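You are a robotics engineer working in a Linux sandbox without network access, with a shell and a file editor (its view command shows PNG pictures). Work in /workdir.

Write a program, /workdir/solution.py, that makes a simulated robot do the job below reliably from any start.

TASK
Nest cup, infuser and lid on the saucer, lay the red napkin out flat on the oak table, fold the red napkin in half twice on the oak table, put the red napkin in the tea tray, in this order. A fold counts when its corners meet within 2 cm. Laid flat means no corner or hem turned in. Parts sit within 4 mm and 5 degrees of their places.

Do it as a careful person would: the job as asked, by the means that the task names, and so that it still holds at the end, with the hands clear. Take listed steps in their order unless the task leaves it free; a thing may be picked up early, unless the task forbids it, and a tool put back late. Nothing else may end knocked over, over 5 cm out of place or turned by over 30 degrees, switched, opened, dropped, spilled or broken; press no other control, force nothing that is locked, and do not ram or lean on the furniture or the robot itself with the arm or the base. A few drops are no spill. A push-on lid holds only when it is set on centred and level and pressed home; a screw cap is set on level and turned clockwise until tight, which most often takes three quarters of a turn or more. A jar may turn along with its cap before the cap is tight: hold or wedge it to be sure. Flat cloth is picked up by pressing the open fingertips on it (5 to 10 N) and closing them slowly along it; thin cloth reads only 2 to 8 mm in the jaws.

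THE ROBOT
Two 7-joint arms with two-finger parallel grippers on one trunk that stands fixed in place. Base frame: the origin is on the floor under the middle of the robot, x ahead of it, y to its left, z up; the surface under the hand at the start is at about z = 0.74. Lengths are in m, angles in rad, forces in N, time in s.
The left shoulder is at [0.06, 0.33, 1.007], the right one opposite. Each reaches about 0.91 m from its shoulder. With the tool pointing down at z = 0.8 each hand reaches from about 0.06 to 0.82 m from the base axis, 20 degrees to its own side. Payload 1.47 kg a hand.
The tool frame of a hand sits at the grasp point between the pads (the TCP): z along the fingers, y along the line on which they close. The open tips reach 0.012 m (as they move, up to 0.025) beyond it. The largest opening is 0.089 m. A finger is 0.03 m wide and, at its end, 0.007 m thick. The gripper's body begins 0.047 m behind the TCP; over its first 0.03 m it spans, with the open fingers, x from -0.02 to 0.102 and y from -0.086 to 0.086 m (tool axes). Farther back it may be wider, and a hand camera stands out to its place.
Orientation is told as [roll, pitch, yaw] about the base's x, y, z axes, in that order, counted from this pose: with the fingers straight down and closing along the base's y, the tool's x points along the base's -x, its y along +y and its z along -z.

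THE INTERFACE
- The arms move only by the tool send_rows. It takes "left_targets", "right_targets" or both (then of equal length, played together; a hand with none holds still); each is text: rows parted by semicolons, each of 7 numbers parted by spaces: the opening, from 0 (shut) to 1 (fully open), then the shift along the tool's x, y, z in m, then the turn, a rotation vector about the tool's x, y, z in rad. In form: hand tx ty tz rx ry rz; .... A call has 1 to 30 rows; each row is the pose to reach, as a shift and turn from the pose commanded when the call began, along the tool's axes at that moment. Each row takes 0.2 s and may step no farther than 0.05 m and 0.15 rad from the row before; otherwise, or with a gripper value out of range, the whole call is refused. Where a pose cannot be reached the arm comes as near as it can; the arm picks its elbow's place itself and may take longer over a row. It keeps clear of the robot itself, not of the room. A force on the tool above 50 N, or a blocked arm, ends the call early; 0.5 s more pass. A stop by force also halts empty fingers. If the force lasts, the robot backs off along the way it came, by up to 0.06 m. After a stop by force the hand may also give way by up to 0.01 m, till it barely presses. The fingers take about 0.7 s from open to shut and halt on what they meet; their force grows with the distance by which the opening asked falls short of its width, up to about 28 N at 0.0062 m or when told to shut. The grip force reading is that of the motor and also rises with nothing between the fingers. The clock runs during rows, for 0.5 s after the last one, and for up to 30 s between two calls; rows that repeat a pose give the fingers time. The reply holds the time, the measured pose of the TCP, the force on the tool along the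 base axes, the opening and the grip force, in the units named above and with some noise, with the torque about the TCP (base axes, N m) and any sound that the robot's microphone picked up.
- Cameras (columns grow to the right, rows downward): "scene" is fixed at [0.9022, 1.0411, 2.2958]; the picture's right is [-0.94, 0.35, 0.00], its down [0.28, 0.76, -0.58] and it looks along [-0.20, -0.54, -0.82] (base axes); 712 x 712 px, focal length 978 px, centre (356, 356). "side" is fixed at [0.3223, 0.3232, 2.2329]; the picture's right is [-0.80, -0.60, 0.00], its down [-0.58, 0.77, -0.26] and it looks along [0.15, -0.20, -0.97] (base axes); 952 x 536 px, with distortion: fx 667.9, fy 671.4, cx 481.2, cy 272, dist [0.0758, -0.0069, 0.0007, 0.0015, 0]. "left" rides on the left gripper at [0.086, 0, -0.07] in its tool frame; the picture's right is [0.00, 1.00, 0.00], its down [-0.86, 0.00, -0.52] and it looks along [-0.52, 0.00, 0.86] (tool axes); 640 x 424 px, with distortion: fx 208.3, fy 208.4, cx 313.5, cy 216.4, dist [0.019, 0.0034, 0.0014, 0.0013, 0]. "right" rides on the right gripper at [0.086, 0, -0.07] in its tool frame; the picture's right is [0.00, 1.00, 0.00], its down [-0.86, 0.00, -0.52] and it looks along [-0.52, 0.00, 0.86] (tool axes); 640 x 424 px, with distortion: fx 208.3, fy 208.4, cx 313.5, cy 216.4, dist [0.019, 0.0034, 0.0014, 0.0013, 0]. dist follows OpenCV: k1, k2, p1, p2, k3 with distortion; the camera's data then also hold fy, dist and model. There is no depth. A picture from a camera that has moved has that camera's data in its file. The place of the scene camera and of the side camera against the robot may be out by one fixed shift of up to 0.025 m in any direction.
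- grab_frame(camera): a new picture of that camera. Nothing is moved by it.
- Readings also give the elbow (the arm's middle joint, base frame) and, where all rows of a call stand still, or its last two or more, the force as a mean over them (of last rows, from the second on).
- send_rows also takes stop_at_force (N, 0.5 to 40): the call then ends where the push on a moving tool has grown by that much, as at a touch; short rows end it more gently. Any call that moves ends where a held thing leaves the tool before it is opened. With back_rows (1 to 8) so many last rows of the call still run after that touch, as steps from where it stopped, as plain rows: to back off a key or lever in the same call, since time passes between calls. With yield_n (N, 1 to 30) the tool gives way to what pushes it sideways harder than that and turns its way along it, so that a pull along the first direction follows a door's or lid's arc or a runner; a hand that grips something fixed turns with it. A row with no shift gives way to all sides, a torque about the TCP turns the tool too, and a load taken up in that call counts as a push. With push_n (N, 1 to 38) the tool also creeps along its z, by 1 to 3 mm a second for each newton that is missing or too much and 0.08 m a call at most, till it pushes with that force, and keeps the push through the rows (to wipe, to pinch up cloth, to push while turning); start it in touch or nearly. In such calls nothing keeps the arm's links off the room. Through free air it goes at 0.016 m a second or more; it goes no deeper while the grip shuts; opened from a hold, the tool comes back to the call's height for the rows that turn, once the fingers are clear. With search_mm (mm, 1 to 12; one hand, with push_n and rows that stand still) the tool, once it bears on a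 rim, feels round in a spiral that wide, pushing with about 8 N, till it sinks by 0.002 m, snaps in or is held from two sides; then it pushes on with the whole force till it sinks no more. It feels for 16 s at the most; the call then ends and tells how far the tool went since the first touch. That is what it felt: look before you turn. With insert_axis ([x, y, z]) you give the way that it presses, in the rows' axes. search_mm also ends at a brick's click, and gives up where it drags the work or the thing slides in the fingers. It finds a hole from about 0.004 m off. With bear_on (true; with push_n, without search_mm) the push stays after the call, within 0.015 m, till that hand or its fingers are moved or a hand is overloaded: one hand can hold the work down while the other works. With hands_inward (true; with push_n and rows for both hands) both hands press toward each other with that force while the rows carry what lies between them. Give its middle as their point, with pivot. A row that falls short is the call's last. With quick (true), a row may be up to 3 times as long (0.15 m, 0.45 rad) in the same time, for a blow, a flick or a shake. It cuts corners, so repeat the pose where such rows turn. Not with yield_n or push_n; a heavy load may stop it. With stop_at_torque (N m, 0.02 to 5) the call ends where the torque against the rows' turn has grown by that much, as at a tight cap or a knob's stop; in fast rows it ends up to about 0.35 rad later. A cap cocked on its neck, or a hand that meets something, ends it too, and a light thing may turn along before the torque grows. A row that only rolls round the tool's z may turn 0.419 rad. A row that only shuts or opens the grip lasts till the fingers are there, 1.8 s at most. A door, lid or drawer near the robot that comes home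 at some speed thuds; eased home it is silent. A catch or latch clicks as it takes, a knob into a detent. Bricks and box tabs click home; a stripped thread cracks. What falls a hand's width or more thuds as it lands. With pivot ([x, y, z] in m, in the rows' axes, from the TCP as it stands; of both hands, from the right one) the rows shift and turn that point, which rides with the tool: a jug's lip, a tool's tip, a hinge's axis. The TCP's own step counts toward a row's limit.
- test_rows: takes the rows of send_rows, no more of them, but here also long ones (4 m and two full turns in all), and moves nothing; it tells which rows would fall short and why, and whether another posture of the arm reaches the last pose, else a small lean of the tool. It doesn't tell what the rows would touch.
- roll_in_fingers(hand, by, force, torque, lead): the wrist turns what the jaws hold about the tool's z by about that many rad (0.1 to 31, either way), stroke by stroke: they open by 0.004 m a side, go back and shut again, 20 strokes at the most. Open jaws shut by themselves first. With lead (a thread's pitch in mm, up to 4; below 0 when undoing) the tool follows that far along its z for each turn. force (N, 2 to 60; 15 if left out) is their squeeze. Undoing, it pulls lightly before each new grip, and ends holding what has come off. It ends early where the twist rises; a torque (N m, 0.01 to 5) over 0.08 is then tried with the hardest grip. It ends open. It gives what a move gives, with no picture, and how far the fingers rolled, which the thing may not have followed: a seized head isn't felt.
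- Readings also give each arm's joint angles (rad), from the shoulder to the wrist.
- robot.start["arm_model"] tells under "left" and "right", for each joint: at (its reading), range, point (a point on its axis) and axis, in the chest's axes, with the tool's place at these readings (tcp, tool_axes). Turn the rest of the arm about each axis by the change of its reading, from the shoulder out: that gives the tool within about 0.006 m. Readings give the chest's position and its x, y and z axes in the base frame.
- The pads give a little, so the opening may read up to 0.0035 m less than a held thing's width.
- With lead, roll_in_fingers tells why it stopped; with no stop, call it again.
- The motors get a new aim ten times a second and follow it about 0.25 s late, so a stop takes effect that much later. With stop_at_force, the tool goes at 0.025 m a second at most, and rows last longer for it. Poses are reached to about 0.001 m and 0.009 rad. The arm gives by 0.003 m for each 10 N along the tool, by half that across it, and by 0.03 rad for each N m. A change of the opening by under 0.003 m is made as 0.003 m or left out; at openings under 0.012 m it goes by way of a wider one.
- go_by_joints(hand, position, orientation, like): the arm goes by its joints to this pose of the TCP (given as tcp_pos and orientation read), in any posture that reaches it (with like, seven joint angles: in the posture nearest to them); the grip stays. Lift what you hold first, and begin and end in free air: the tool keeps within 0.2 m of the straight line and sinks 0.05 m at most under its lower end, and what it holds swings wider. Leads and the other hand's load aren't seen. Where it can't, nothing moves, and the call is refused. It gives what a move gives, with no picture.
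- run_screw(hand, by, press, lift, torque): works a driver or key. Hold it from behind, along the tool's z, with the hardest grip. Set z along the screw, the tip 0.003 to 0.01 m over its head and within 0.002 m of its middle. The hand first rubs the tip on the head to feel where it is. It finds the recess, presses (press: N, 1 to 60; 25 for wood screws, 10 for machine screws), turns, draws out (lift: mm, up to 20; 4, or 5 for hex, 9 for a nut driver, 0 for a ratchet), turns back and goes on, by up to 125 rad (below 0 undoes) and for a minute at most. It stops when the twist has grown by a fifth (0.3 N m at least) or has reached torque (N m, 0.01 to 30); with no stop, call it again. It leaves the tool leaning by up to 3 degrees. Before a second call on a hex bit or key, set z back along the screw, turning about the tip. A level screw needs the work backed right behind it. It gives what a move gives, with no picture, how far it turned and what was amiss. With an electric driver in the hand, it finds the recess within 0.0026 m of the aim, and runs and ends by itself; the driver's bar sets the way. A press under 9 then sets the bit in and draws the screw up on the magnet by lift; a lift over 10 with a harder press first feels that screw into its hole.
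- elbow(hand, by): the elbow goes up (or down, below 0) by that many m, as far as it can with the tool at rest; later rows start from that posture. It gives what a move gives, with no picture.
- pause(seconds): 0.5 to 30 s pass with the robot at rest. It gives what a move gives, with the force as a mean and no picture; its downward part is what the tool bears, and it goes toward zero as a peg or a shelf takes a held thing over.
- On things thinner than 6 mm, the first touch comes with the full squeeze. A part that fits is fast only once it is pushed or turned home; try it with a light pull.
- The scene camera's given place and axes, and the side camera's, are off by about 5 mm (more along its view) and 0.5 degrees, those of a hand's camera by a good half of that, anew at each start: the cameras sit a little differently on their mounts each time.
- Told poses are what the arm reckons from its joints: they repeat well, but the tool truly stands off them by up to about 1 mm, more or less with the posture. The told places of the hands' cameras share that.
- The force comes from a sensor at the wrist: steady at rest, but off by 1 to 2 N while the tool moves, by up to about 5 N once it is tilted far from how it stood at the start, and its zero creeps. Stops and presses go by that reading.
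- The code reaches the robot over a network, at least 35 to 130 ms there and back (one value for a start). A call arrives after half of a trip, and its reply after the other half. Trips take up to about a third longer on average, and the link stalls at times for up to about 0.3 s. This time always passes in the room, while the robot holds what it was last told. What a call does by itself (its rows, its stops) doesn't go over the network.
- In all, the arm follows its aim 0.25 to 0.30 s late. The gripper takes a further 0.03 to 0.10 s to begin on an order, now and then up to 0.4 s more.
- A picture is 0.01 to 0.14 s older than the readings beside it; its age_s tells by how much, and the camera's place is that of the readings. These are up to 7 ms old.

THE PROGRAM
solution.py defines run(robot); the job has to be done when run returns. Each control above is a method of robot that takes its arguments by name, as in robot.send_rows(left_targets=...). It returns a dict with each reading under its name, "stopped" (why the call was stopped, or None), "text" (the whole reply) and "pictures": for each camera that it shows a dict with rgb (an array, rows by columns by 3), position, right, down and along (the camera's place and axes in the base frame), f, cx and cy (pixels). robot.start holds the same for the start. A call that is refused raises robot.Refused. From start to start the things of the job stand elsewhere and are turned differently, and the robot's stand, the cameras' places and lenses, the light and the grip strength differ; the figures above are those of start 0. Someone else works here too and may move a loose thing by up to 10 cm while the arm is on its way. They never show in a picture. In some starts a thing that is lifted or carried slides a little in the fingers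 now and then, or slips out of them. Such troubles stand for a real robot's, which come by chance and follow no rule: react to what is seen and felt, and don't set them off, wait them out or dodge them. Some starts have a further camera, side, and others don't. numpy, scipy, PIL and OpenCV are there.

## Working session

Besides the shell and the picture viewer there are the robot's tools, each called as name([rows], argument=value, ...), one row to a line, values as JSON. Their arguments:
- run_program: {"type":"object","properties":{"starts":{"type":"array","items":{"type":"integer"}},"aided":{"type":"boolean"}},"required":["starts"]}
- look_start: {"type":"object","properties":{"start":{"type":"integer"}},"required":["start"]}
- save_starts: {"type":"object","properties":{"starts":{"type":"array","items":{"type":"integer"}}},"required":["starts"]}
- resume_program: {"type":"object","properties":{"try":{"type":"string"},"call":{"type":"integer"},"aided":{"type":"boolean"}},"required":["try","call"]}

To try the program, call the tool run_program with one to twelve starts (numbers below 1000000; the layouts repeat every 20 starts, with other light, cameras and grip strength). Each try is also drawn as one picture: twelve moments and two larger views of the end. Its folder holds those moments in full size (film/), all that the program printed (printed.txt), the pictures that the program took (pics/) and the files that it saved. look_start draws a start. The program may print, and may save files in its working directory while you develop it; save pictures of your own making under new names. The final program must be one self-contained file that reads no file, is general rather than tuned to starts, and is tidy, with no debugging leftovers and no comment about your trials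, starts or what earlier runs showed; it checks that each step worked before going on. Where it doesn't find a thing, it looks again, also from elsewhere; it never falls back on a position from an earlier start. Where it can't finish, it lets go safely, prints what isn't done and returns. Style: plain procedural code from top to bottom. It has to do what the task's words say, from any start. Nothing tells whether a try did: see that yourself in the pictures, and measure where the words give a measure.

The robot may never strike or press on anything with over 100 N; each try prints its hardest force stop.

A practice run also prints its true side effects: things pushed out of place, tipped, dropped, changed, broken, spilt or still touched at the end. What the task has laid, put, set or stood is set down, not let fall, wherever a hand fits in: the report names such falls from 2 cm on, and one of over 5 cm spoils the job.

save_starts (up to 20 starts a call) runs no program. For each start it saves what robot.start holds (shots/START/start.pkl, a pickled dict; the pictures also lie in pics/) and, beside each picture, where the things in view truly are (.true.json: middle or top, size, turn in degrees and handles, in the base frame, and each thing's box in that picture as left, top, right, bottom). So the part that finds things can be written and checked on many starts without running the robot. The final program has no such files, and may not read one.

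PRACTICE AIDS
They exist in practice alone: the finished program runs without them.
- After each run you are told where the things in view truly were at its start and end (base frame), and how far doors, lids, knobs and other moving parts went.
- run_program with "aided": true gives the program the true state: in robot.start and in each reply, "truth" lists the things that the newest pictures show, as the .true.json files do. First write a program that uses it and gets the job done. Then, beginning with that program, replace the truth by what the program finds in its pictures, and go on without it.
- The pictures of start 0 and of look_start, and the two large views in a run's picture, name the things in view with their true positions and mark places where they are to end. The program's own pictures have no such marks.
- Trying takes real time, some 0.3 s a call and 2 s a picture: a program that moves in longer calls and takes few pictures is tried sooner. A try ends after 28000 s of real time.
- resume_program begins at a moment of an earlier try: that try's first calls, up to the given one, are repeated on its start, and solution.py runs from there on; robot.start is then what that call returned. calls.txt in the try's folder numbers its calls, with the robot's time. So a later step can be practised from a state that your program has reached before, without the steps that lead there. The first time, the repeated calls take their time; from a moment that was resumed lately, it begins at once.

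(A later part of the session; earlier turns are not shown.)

```bash
cd /workdir && wc -l src/*.py exp/w1.py && cat exp/w1.py && cat src/00_head.py src/10_move.py
```

```text
   25 src/00_head.py
  111 src/10_move.py
   24 src/20_cam.py
   33 src/25_survey.py
   82 src/30_see_tea.py
  143 src/35_see_cloth.py
   60 src/50_survey.py
  158 src/55_tea.py
  262 src/60_cloth.py
  154 src/65_flatten.py
  160 src/70_fold.py
   72 src/75_stow.py
    9 src/90_run.py
   81 src/dbg.py
   27 exp/w1.py
 1401 total
def job(robot):
    begin(robot)
    survey()
    nest_tea()
    choose_lane()
    log('lane', S['lane'], S['tray side'], S['edge'], S['stack'], S['tray'], np.degrees(heading(S['tray way'])), S['shift'])
    folds = tries = 0
    for _ in range(40):
        if time.time() - T0 > 1500: return print('timeout', folds)
        view = look_at_napkin()
        corners = flat_corners(view)
        if corners is not None:
            first_fold(view, corners); folds, tries = 1, 0
        elif folds == 2 and is_packet(view) and tries < 4:
            tries += 1
            if carry_to_tray(view):
                for z in (1.0, 1.1):
                    R = tool(np.pi, (0.22, 0))
                    go('right', at(S['napkin'], z + 0.03) - R @ [0.086, 0, -0.07], R); look('right')
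                park('right')
                return print('done', pairs(tc()))
        elif folds and is_strip(view) and tries < 2:
            second_fold(view); folds = 2; tries += 1
        else:
            spread_further(view); folds = 0
def run(robot):
    guarded(job, robot)
"""Nests a tea set on its saucer, then spreads a napkin, folds it twice and lays it in the tray."""
import numpy as np
import cv2
from scipy.optimize import least_squares
from scipy.spatial.transform import Rotation

HANDS = ('left', 'right')
SHOULDER = {'left': np.array([0.06, 0.33]), 'right': np.array([0.06, -0.33])}
DOWN = np.diag([-1.0, 1.0, -1.0])
UP = np.array([0.0, 0.0, 1.0])
WIDEST = 0.089
TIP = 0.0254
TABLE = 0.74
TRAY_FLOOR = TABLE + 0.006
TRAY_SIZE = np.array([0.46, 0.26])
SIDE = 0.333

# The robot, its last reply, the openings last asked for, and what has been measured so far.
S = {}


class Failed(Exception):
    """A step cannot be finished."""


# ---------------------------------------------------------------- moving

def wrap(angle):
    return (angle + np.pi) % (2 * np.pi) - np.pi


def unit(angle):
    return np.array([np.cos(angle), np.sin(angle)])


def heading(v):
    return np.arctan2(v[1], v[0])


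def at(xy, z):
    return np.array([xy[0], xy[1], z])


def tool(yaw=np.pi, lean=(0.0, 0.0)):
    """Tool axes: fingers down, turned by yaw, then leaning toward the level vector lean by its length."""
    return Rotation.from_rotvec([lean[1], -lean[0], 0]).as_matrix() @ Rotation.from_rotvec(yaw * UP).as_matrix() @ DOWN


def tip_reach(opening):
    """How far the fingertips stand out beyond the TCP."""
    return float(np.interp(opening, [0.3, 0.5, 0.7, 1.0], [TIP, 0.0236, 0.0207, 0.012]))


def pos(hand):
    return np.array(S['reply'][hand + '_tcp_pos'], float)


def axes(hand):
    return Rotation.from_euler('xyz', S['reply'][hand + '_orientation']).as_matrix() @ DOWN


def gap(hand):
    return S['reply'][hand + '_finger_gap']


def rows_text(hand, rows):
    p0, R0 = pos(hand), axes(hand)
    lines = ([g, *(R0.T @ (p - p0)), *Rotation.from_matrix(R0.T @ R).as_rotvec()] for p, R, g in rows)
    return '; '.join(' '.join('%.5f' % v for v in line) for line in lines)


def play(paths, **options):
    """Plays rows (place, axes, opening) of one hand or both. True if they ran to their end."""
    n = max(len(rows) for rows in paths.values())
    paths = {hand: rows + rows[-1:] * (n - len(rows)) for hand, rows in paths.items()}
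    for i in range(0, n, 30):
        targets = {hand + '_targets': rows_text(hand, rows[i:i + 30]) for hand, rows in paths.items()}
        reply = S['reply'] = S['robot'].send_rows(**targets, **options)
        for hand, rows in paths.items():
            S['opening'][hand] = rows[i:i + 30][-1][2]
        if reply['stopped'] or any('out of reach' in key for key in reply):
            log('   stop:', (reply['stopped'] or str([(k, v) for k, v in reply.items() if 'out of reach' in k]))[:170], {h: pos(h) for h in paths})  # dbg
            return False
    return True


def travel(ways, step=0.04, hold=0, opening=None, **options):
    """Takes the hands through their poses (place, axes) along straight lines, in step with each other."""
    rows = {hand: [(pos(hand), axes(hand), S['opening'][hand] if opening is None else opening)] for hand in ways}
    for poses in zip(*ways.values()):
        legs = {}
        for hand, (p1, R1) in zip(ways, poses):
            p0, R0, g = rows[hand][-1]
            legs[hand] = (p0, R0, g, p1 - p0, Rotation.from_matrix(R0.T @ R1).as_rotvec())
        n = int(max(max(np.linalg.norm(d) / step, np.linalg.norm(w) / 0.13) for *_, d, w in legs.values())) + 1
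        for hand, (p0, R0, g, d, w) in legs.items():
            rows[hand] += [(p0 + d * k / n, R0 @ Rotation.from_rotvec(w * k / n).as_matrix(), g) for k in range(1, n + 1)]
    return play({hand: r[1:] + r[-1:] * hold for hand, r in rows.items()}, **options)


def move(hand, *places, R=None, **options):
    return travel({hand: [(p, axes(hand) if R is None else R) for p in places]}, **options)


def grip(hands, *openings):
    return play({hand: [(pos(hand), axes(hand), g) for g in openings] for hand in hands})


def touch_down(hand, depth, force=3):
    """Lowers the hand by depth at the most. True if it met something."""
    move(hand, pos(hand) - depth * UP, step=0.004, stop_at_force=force)
    return bool(S['reply']['stopped'])


def jump(hand, p, R):
    """Goes to a pose through free air, ending with the elbow up. True if the arm got there."""
    side = 1 if hand == 'right' else -1
    swing = side * heading((p - 0.25 * R[:, 2])[:2] - SHOULDER[hand])
    yaw = heading([R[1, 1] - R[0, 0], -R[0, 1] - R[1, 0]])
    like = [swing, 0.3, 0, 1.7, 0, 1.2, wrap(swing + np.pi - side * yaw)]
    try:
        S['reply'] = S['robot'].go_by_joints(hand=hand, position=[float(v) for v in p], like=[float(v) for v in like],
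                                             orientation=Rotation.from_matrix(R @ DOWN).as_euler('xyz').tolist())
    except S['robot'].Refused as e:
        log('   jump refused', hand, p, yaw, str(e)[:80])  # dbg
        return False
    return np.linalg.norm(pos(hand) - p) < 0.01


def look(hand):
    """A picture of the hand's camera, with its place corrected."""
    pic = dict(S['robot'].grab_frame(camera=hand)['pictures'][hand])
    pic['position'] = pic['position'] + axes(hand) @ S['shift'][hand]
    save(hand, pic)  # dbg
    return pic
```

```bash
cd /workdir && cat src/60_cloth.py src/65_flatten.py
```

```text
# ---------------------------------------------------------------- handling cloth

# Balls (x, y, z in tool axes, radius) that cover a hand and its wrist.
HAND_BALLS = np.array([[0, 0, 0, 0.03], [0, 0.05, -0.07, 0.04], [0, -0.05, -0.07, 0.04], [0.075, 0, -0.075, 0.04],
                       [0, 0, -0.13, 0.06], [0, 0, -0.2, 0.06], [0, 0, -0.27, 0.08]])
HOVER = np.array([0.035, 0.0, 0.08])
PINCH = 0.4
SKIM = 0.033


def in_reach(hand, p, R, margin=0.0):
    """Whether the arm is long enough for a pose."""
    arm = p - 0.247 * R[:, 2] - at(SHOULDER[hand], 1.007)
    axial = arm @ R[:, 2]
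    return np.hypot(np.sqrt(arm @ arm - axial ** 2) - 0.076, axial) < 0.635 - margin


def wrist_turn(hand, xy, yaw):
    """How far a hand with this yaw is turned from the middle of its wrist's range."""
    return wrap(yaw - np.pi - heading(xy[:2] - SHOULDER[hand]))


def balls(p, R):
    return np.c_[p + HAND_BALLS[:, :3] @ R.T, HAND_BALLS[:, 3]]


def room(a, b):
    return (np.linalg.norm(a[:, None, :3] - b[:, :3], axis=-1) - a[:, None, 3] - b[:, 3]).min()


def tea_room(p, R):
    return room(balls(p, R), np.array([[*S['stack'], z, r] for z, r in ((0.76, 0.045), (0.80, 0.035), (0.83, 0.035))]))


def tray_room(xy):
    """How far a place is outside the tray's rim."""
    d = np.asarray(xy[:2]) - S['tray']
    over = np.abs([d @ S['tray way'], d @ (S['tray way'][::-1] * [-1, 1])]) - TRAY_SIZE / 2
    return np.linalg.norm(np.maximum(over, 0)) + min(over.max(), 0)


def tips_at(hand, tip, yaw, tilt=0.0):
    """The pose with the low edge of the shut fingertips at a place, leaning outward if the reach needs it."""
    out = unit(heading(tip[:2] - SHOULDER[hand]))
    for lean in np.arange(0, 1.3, 0.02):
        R = tool(yaw, unit(yaw) * tilt + out * lean)
        p = tip - R @ [0.014 * np.sign(tilt), 0, TIP]
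        if in_reach(hand, p, R, 0.008):
            break
    return p + 0.01 * np.sin(lean) * UP, R


def fingertips(hand):
    return pos(hand) + axes(hand) @ [0.014 * np.sign(S['tilt'][hand]), 0, TIP]


def yaw_of(hand):
    R = axes(hand)
    return heading([R[1, 1] - R[0, 0], -R[0, 1] - R[1, 0]])


def lead(ways, step=0.025, **options):
    """Takes the shut fingertips through places (x, y, z, yaw). True if the hands got there with what they hold."""
    poses = {}
    for hand, way in ways.items():
        way = np.array([[*fingertips(hand), yaw_of(hand)], *way])
        way[:, 3] = [wrist_turn(hand, w, w[3]) for w in way]
        fine = np.concatenate([np.linspace(a, b, 3)[1:] for a, b in zip(way, way[1:])])
        poses[hand] = [tips_at(hand, w[:3], w[3] + np.pi + heading(w[:2] - SHOULDER[hand]), S['tilt'][hand]) for w in fine]
    return travel(poses, step=step, **options)


def stands(hand, xy, yaw, tilt):
    """Whether a hand can put its fingertips on the table there. Its pose, or None."""
    R = tool(yaw, unit(yaw) * tilt)
    p = at(xy, TABLE) - R @ [0.014 * np.sign(tilt), 0, TIP]
    if abs(wrist_turn(hand, xy, yaw)) < 2.5 and in_reach(hand, p + 0.02 * UP, R, 0.004):
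        if tea_room(p, R) > 0.01 and tea_room(p - R @ HOVER, R) > 0 and abs(tray_room(xy) + 0.006) > 0.045:
            return p, R


def pinches(hand, xy, ridge, cost=0.0, goal=None, turn=0.0):
    """The ways in which a hand can pinch up a ridge at xy, and, if given, set it down turned at goal."""
    ways = []
    for yaw in heading(ridge) + np.array([0, np.pi]):
        for tilt in (0, -0.2, -0.35, 0.2, -0.5, 0.35, -0.65):
            pose = stands(hand, xy, yaw, tilt)
            if pose:
                twist = abs(wrist_turn(hand, xy, yaw))
                misfit = goal is not None and not (stands(hand, goal, yaw + turn, tilt) and abs(wrist_turn(hand, xy, yaw) + turn) < 3.1)
                ways.append({'cost': cost + 0.5 * abs(tilt) + 0.08 * twist + 0.6 * misfit, 'pose': pose, 'xy': xy, 'yaw': yaw, 'tilt': tilt})
    return ways


def keep_apart(left, right):
    """Whether the hands, and the arms as seen from above, keep clear of each other at two poses."""
    arms = [np.linspace(SHOULDER[hand], (p - 0.247 * R[:, 2])[:2], 12) for hand, (p, R) in zip(HANDS, (left, right))]
    return (np.linalg.norm(arms[0][:, None] - arms[1], axis=-1).min() > 0.13
            and all(room(*(balls(p - R @ back, R) for p, R in (left, right))) > 0.02 for back in (HOVER, 0 * HOVER)))


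def pinch_pair(left, right):
    """The best two of the hands' pinches that keep clear of each other, or None."""
    pairs = sorted(((a, b) for a in left for b in right), key=lambda pair: pair[0]['cost'] + pair[1]['cost'])
    return next(({'left': a, 'right': b} for a, b in pairs if keep_apart(a['pose'], b['pose'])), None)


def holds(hand):
    return gap(hand) > 0.001


def hover(hand, grasp, back=HOVER):
    """Brings the hand over a pinch, with the place in its camera's view."""
    p, R = grasp['pose']
    p = p - R @ back
    if pos(hand)[2] > 0.9:
        go(hand, *tips_at(hand, at(p, 0.91), grasp['yaw'], grasp['tilt']))
    S['tilt'][hand] = grasp['tilt']
    return move(hand, p, R=R, opening=PINCH)


def press(poses, opening):
    """Presses the open fingertips on the cloth, and rolls the hands till both fingers bear the same."""
    rise = (tip_reach(opening) - TIP + 0.003) * UP
    travel({hand: [(p + rise + 0.03 * UP, R), (p + rise, R)] for hand, (p, R) in poses.items()}, step=0.02, opening=opening)
    torques = lambda: np.array([axes(hand)[:, 0] @ S['reply'][hand + '_ft_torque'] for hand in poses])
    free, uneven = torques(), np.zeros(len(poses))
    give = 0.025 + 0.00005 / (opening * WIDEST / 2 + 0.0035) ** 2
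    for rows in (5, 3, 3, 3):
        play({hand: [(pos(hand), axes(hand) @ Rotation.from_rotvec([give * torque, 0, 0]).as_matrix(), opening)] * rows
              for hand, torque in zip(poses, uneven)}, push_n=7)
        uneven = torques() - free
        log('   uneven', uneven.round(2))  # dbg
        if np.abs(uneven).max() < 0.045:
            break


def pinch(hands, drift=np.zeros(2)):
    """Draws the pressed fingertips slowly together along the cloth, the hands moving by drift meanwhile. True if every hand holds cloth."""
    start = max(S['opening'][hand] for hand in hands)
    openings = [*np.linspace(start, 0.1, round((start - 0.1) / 0.06) + 1), 0, 0]
    play({hand: [(pos(hand) + at(drift, 0) * (1 - max(g, 0.1) / start), axes(hand), g) for g in openings] for hand in hands}, push_n=7)
    travel({hand: [(pos(hand) + 0.012 * UP, axes(hand))] for hand in hands}, step=0.006)
    log('   pinched', [gap(h) for h in hands])  # dbg
    return all(holds(hand) for hand in hands)


def lift_off(hands):
    """Takes the open hands up from the cloth."""
    lead({hand: [(*fingertips(hand)[:2], z, yaw_of(hand)) for z in (fingertips(hand)[2] + 0.02, max(fingertips(hand)[2] + 0.03, 0.9))]
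          for hand in hands}, step=0.04)


def unpinch(hands):
    """Opens the hands on the table under a light push, so that the fingers draw their ridges out flat again."""
    floor = lambda xy: TRAY_FLOOR if tray_room(xy) < 0 else TABLE
    lead({hand: [(*fingertips(hand)[:2], floor(fingertips(hand)) + 0.003, yaw_of(hand))] for hand in hands}, step=0.01)
    rows = {}
    for hand in hands:
        held = S['held'].pop(hand, {})
        width = held.get('opening', PINCH) + 0.08
        openings = np.r_[[0] * 4, np.linspace(0.08, width, round(width / 0.06))]
        spreads = np.clip(openings / width - 0.3, 0, 1) * 0.004 * (len(hands) == 2)
        flap, end = (held.get(key, 0) * at(unit(heading(axes(hand)[:, k])), 0) for key, k in (('flap', 1), ('end', 0)))
        rows[hand] = [(pos(hand) + flap * g * WIDEST / 2 + end * s, axes(hand), g) for g, s in zip(openings, spreads)]
        if 'kind' in held:
            S['released'].append(((fingertips(hand) + flap * 0.05)[:2], held['kind']))
    snap(hands, 'down')  # dbg
    play(rows, push_n=6)
    snap(hands, 'open')  # dbg
    lift_off(hands)


def put_down():
    """Lays whatever the hands hold on the table, drawn out, and lets go."""
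    for hand in HANDS:
        if S['opening'][hand] < 0.05 and not holds(hand):
            S['held'].pop(hand, None)
            grip([hand], PINCH)
            lift_off([hand])
            park(hand)
    hands = [hand for hand in HANDS if S['opening'][hand] < 0.05]
    if len(hands) == 1 and fingertips(hands[0])[2] > 0.85:
        lay_in_line(hands[0])
    elif hands and min(fingertips(hand)[2] for hand in hands) > 0.79:
        ahead = at([max(0.0, 0.5 - min(fingertips(hand)[0] for hand in hands)), 0], 0)
        lead({hand: [(*(fingertips(hand) + ahead), yaw_of(hand))] for hand in hands})
    if hands:
        unpinch(hands)


def skim(hand, goal, yaw):
    """Lowers the hand straight down and draws the cloth along the table for the last bit, which keeps its hem out."""
    lead({hand: [(*fingertips(hand)[:2], TABLE + 0.006, yaw), (*goal, TABLE + 0.005, yaw)]}, step=0.008)


def lay_in_line(hand):
    """Lets the napkin hang from one hand and lays it out at full length, toward the robot's right."""
    far, near = np.array([0.70, S['lane'] + 0.07]), np.array([0.35, S['lane'] - 0.1])
    yaw = np.pi + heading(near - SHOULDER[hand]) + np.clip(wrist_turn(hand, fingertips(hand), yaw_of(hand)), -1.5, 1.5)
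    lead({hand: [(*fingertips(hand)[:2], 1.0, yaw_of(hand)), (*far, 1.17, yaw)]}, step=0.04, hold=2)
    if lead({hand: [(*(near + SKIM * unit(heading(far - near))), TABLE + 0.04, yaw)]}, step=0.03):
        skim(hand, near, yaw)
    S['napkin'] = (far + near) / 2


def look_at_napkin():
    """Maps the whole napkin from above, with the left hand's camera."""
    if pos('left')[2] < 0.95:
        move('left', at(pos('left'), 1.0))
    park('right')
    middle, height = S.get('napkin', np.array([0.58, S['lane']])), 0.44
    for attempt in range(7):
        R = tool(np.pi, (0.22, 0))
        p = at(middle, TABLE + height) - R @ [0.086, 0, -0.07]
        while not in_reach('left', p, R):
            p[:2] -= 0.01 * unit(heading(p[:2] - SHOULDER['left']))
        go('left', p, R)
        view = map_cloth(look('left'), middle, 0.36)
        if view is None:
            middle = np.array([(0.45, 0.68)[attempt % 2], (S['edge'] - 0.2, 0.0, -0.15)[attempt // 2 % 3]])
            continue
        middle = S['napkin'] = (view['outline'].min(0) + view['outline'].max(0)) / 2
        if view['whole'] or attempt > 2:
            view['tips'] = find_tips(view)
            for xy, kind in S['released']:
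                tip = min(view['tips'], key=lambda t: np.linalg.norm(t['at'] - xy), default=None)
                if tip and np.linalg.norm(tip['at'] - xy) < 0.04 and tip['match'] < TRUE_CORNER:
                    tip.update(kind=kind, known=True)
            show(view)  # dbg
            return view
        height = 0.50
    raise Failed('the napkin is not found')


def pinch_tips(tips, grasps):
    """Pinches tips of the napkin, after a close look that they are still there."""
    aims = {}
    S['tried'] += [tip['at'] for tip in tips.values()]
    for hand, tip in tips.items():
        if not hover(hand, grasps[hand]):
            return False
        view = map_cloth(look(hand), tip['at'], 0.12)
        near = [t for t in find_tips(view) if np.linalg.norm(t['at'] - tip['at']) < 0.025] if view else []
        seen = max(near, key=lambda t: t['match'] - 10 * np.linalg.norm(t['at'] - tip['at']), default=tip)
        log('   close look', hand, len(near), (seen['at'] - tip['at']) * 1000, '%.2f %.2f' % (tip['match'], seen['match']))  # dbg
        if not near and (view is None or tip['match'] > TRUE_CORNER or sample(view, 'mask', grasps[hand]['xy'][None])[0] < 0.5):
            return False
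        p, R = grasps[hand]['pose']
        aims[hand] = (p + at(seen['at'] - tip['at'], 0), R)
    S['held'] = {hand: dict(grasps[hand], kind=tip['kind']) if is_corner(tip) else grasps[hand] for hand, tip in tips.items()}
    S['released'] = []
    press(aims, PINCH)
    if not pinch(list(aims)):
        return False
    S['tried'] = []
    return True


def is_corner(tip):
    return tip['match'] > TRUE_CORNER or 'known' in tip

# ---------------------------------------------------------------- laying the napkin flat

NEAR_HEM = 0.30
INSET, FLAP = 0.013, 0.034
OUTWARD = {'left': 1, 'right': -1}
# Strokes (x, z) of the hands. Drawn over the table's near edge, a hem that is turned under comes out again.
OVER_THE_EDGE = [(0.19, 1.08), (0.19, 0.94), (0.30, 0.91), (0.50, 0.795)]
TOWARD_THE_ROBOT = [(0.71, 1.08), (0.70, 1.04), (0.62, 1.005), (0.43, 0.80)]


def choose_lane():
    """y of the middle of the free strip of table on which the napkin is worked."""
    way = S['tray way']
    sides = np.linspace(-0.5, 0.5, 21)
    tray = np.array([S['tray'] + a * TRAY_SIZE[0] * way + b * TRAY_SIZE[1] * np.array([-way[1], way[0]]) for a in sides for b in sides])
    S['tray side'] = tray[tray[:, 0] < 0.72, 1].max()
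    S['lane'] = min(max(0.1, S['tray side'] + 0.25), (S['tray side'] + S['edge']) / 2)


def flat_corners(view):
    """The napkin's corners (near right, far right, far left, near left) if it lies flat, else None."""
    tips = sorted(view['tips'], key=lambda t: -t['match'])[:4]
    if len(tips) < 4 or tips[3]['match'] < 0.65:
        return None
    tips.sort(key=lambda t: heading(t['at'] - view['middle']))
    corners = np.array([t['at'] for t in tips])
    sides = np.roll(corners, -1, 0) - corners
    lengths = np.linalg.norm(sides, axis=1)
    out = np.max([(view['outline'] - c) @ [s[1], -s[0]] / n for c, s, n in zip(corners, sides, lengths)], axis=0)
    log('   flat?', lengths, 'area %.4f' % view['area'], 'out %.4f %.4f' % (out.min(), out.max()), [round(t['match'], 2) for t in tips])  # dbg
    if lengths.min() > SIDE - 0.011 and out.min() > -0.011 and view['area'] > 0.975 * SIDE ** 2 and min(t['match'] for t in tips) > 0.75:
        return corners


def tip_worth(tip):
    failures = sum(np.linalg.norm(tip['at'] - xy) < 0.02 for xy in S['tried'])
    return tip['match'] + is_corner(tip) + 0.3 * max(0.0, 1.9 - tip['angle']) - 0.8 * failures


def neighbours(a, b):
    """Whether two tips are true corners with one hem between them: their checks then differ."""
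    return is_corner(a) and is_corner(b) and (a['kind'] - b['kind']) % 2 == 1


def tip_pinches(hand, tip, toward, goal=None, then=None):
    """The ways to pinch a tip. The cloth rises best along its weave; the ridge should point toward the other hand."""
    if tip['match'] > TRUE_CORNER:
        u, v = sorted((unit(heading(tip['in']) + s * np.pi / 4) for s in (-1, 1)), key=lambda hem: -(hem @ toward))
        options = [(INSET * u + FLAP * v, u, -v, 0.0, INSET), (FLAP * u + INSET * v, v, -u, 0.6, FLAP + 0.017)]
    else:
        u = unit(heading(tip['in']) + np.clip(wrap(heading(toward) - heading(tip['in'])), -0.8, 0.8))
        options = [(0.028 * tip['in'], unit(tip['weave'] + k * np.pi / 2), -tip['in'], 0.2, 0.035) for k in (0, 1)]
        options += [(0.026 * tip['in'], tip['in'], np.zeros(2), 0.0 if tip['angle'] < 1.1 else 0.5, 0.03)]
    turn = 0.0 if then is None else wrap(heading(then) - heading(u))
    return [dict(way, turn=turn, inset=inset, flap=np.sign(flap @ way['pose'][1][:2, 1]), end=np.sign(-offset @ way['pose'][1][:2, 0]))
            for offset, ridge, flap, cost, inset in options for way in pinches(hand, tip['at'] + offset, ridge, cost, goal, turn)]


def stroke_of(view, left, right):
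    """The way along x in which the hands lead the napkin with its face up, and the x at which they end."""
    across = left['at'] - right['at']
    if (view['middle'] - right['at']) @ [across[1], -across[0]] > 0:
        return -1, NEAR_HEM + 0.035
    return 1, NEAR_HEM + SIDE - 0.045


def choose_tips(view):
    """The two tips that are best to lift the napkin by, and the pinches for them (None if out of reach)."""
    options = []
    heap = view['area'] < 0.8 * SIDE ** 2
    tips = sorted(view['tips'], key=tip_worth)[-6:]
    for a in tips:
        for b in tips:
            apart = a['at'] - b['at']
            diagonal = heap and is_corner(a) and is_corner(b) and not neighbours(a, b)
            if (0.12 if heap else 0.24) < np.linalg.norm(apart) < SIDE + 0.012 and apart[1] > -0.3 * abs(apart[0]) and not diagonal:
                way, end = stroke_of(view, a, b)
                grasps = pinch_pair(*(tip_pinches(hand, tip, -side * apart, np.array([end, S['lane'] + side * 0.15]), [0, -side])
                                      for hand, tip, side in (('left', a, 1), ('right', b, -1))))
                worth = tip_worth(a) + tip_worth(b) + min(np.linalg.norm(apart), 0.3)
                if heap:
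                    worth += neighbours(a, b) * (3 if grasps else 1) + 0.5 * apart[1]
                else:
                    worth += 3 * way - 2.5 * (apart[1] > abs(apart[0])) * S['unturned']
                if grasps:
                    worth += 0.6 - 0.5 * (grasps['left']['cost'] + grasps['right']['cost'])
                if grasps or (view['area'] < 0.45 * SIDE ** 2 and b['at'][0] > 0.5):
                    options.append((worth, a, b, grasps))
    if not options:
        return None, tips[-1], None
    left, right, grasps = max(options, key=lambda option: option[0])[1:]
    apart = left['at'] - right['at']
    S['unturned'] = not heap and apart[1] > abs(apart[0])
    return left, right, grasps


def drag(tip):
    """The left hand draws the napkin by a tip to where the right hand reaches it."""
    goal = np.array([0.38, S['lane'] - 0.11])
    ways = [way for side in (-1, 1) for way in tip_pinches('left', tip, unit(heading(tip['in']) + side * 0.7))]
    grasp = min(ways, key=lambda way: way['cost'], default=None)
    if grasp is None:
        raise Failed('the napkin is out of reach')
    if pinch_tips({'left': tip}, {'left': grasp}):
        start = fingertips('left')[:2]
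        if np.linalg.norm(start - goal) > 0.2:
            turn = wrap(heading(start - goal) - heading(tip['in']))
            yaw = np.pi + heading(goal - SHOULDER['left']) + np.clip(wrist_turn('left', goal, grasp['yaw']) + turn, -2.4, 2.4)
            lead({'left': [(*start, TABLE + 0.05, grasp['yaw']), (*(goal + SKIM * unit(heading(start - goal))), TABLE + 0.04, yaw)]})
            skim('left', goal, yaw)
            S['napkin'] = goal + [0.14, 0.11]
        else:
            lay_in_line('left')
    put_down()


def spread_and_lay(view, left, right, grasps):
    """Lifts the napkin by two tips, draws them apart and lays it down in one long stroke."""
    if not pinch_tips({'left': left, 'right': right}, grasps):
        return put_down()
    way, end = stroke_of(view, left, right)
    yaws = {}
    for hand, grasp in grasps.items():
        spot = np.array([0.5, S['lane'] + OUTWARD[hand] * 0.15])
        yaws[hand] = np.pi + heading(spot - SHOULDER[hand]) + np.clip(wrist_turn(hand, spot, grasp['yaw']) + grasp['turn'], -2.5, 2.5)
    places = lambda half, *steps: {hand: [(x, S['lane'] + OUTWARD[hand] * half, z, yaws[hand]) for x, z in steps] for hand in HANDS}
    half = np.linalg.norm(fingertips('left') - fingertips('right')) / 2
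    full = (SIDE - grasps['left']['inset'] - grasps['right']['inset']) / 2 - 0.001
    if half > full - 0.006 or (neighbours(left, right) and view['area'] < 0.8 * SIDE ** 2):
        half = full = max(full, min(half, 0.152))
    log('   lay', 'way', way, 'half %.3f' % half, [(round(wrap(g['yaw']), 1), g['tilt'], round(g['turn'], 1), round(g['inset'], 3)) for g in grasps.values()])  # dbg
    if not (lead({hand: [(*fingertips(hand)[:2], 0.9, grasps[hand]['yaw'])] for hand in HANDS}, step=0.04)
            and lead(places(half, (0.44, 1.09)), step=0.04)):
        return put_down()
    if half < full:
        half = full if lead(places(full, (0.44, 1.09)), step=0.002, stop_at_force=2) else (fingertips('left') - fingertips('right'))[1] / 2 - 0.005
        log('   taut %.3f' % (2 * half), gap('left'), gap('right'))  # dbg
    stroke = OVER_THE_EDGE if way > 0 else TOWARD_THE_ROBOT
    if all(holds(hand) for hand in HANDS) and lead(places(half, (0.44, 1.09), stroke[0]), step=0.03, hold=3):
        snap(HANDS, 'hang')  # dbg
        if lead(places(half, *stroke[1:], (end - way * 0.03, TABLE + 0.036))):
            lead(places(half, (end - way * SKIM, TABLE + 0.005), (end, TABLE + 0.004)), step=0.008)
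    S['napkin'] = np.array([0.48, S['lane']])
    put_down()


def spread_further(view):
    """One step toward a flat napkin: by two tips if both hands reach them, else by one."""
    left, right, grasps = choose_tips(view)
    log('pair' if grasps else 'drag', *[(t['at'], round(t['match'], 2), int(t['kind'])) for t in (left, right) if t])  # dbg
    if grasps:
        spread_and_lay(view, left, right, grasps)
    else:
        drag(right)
```

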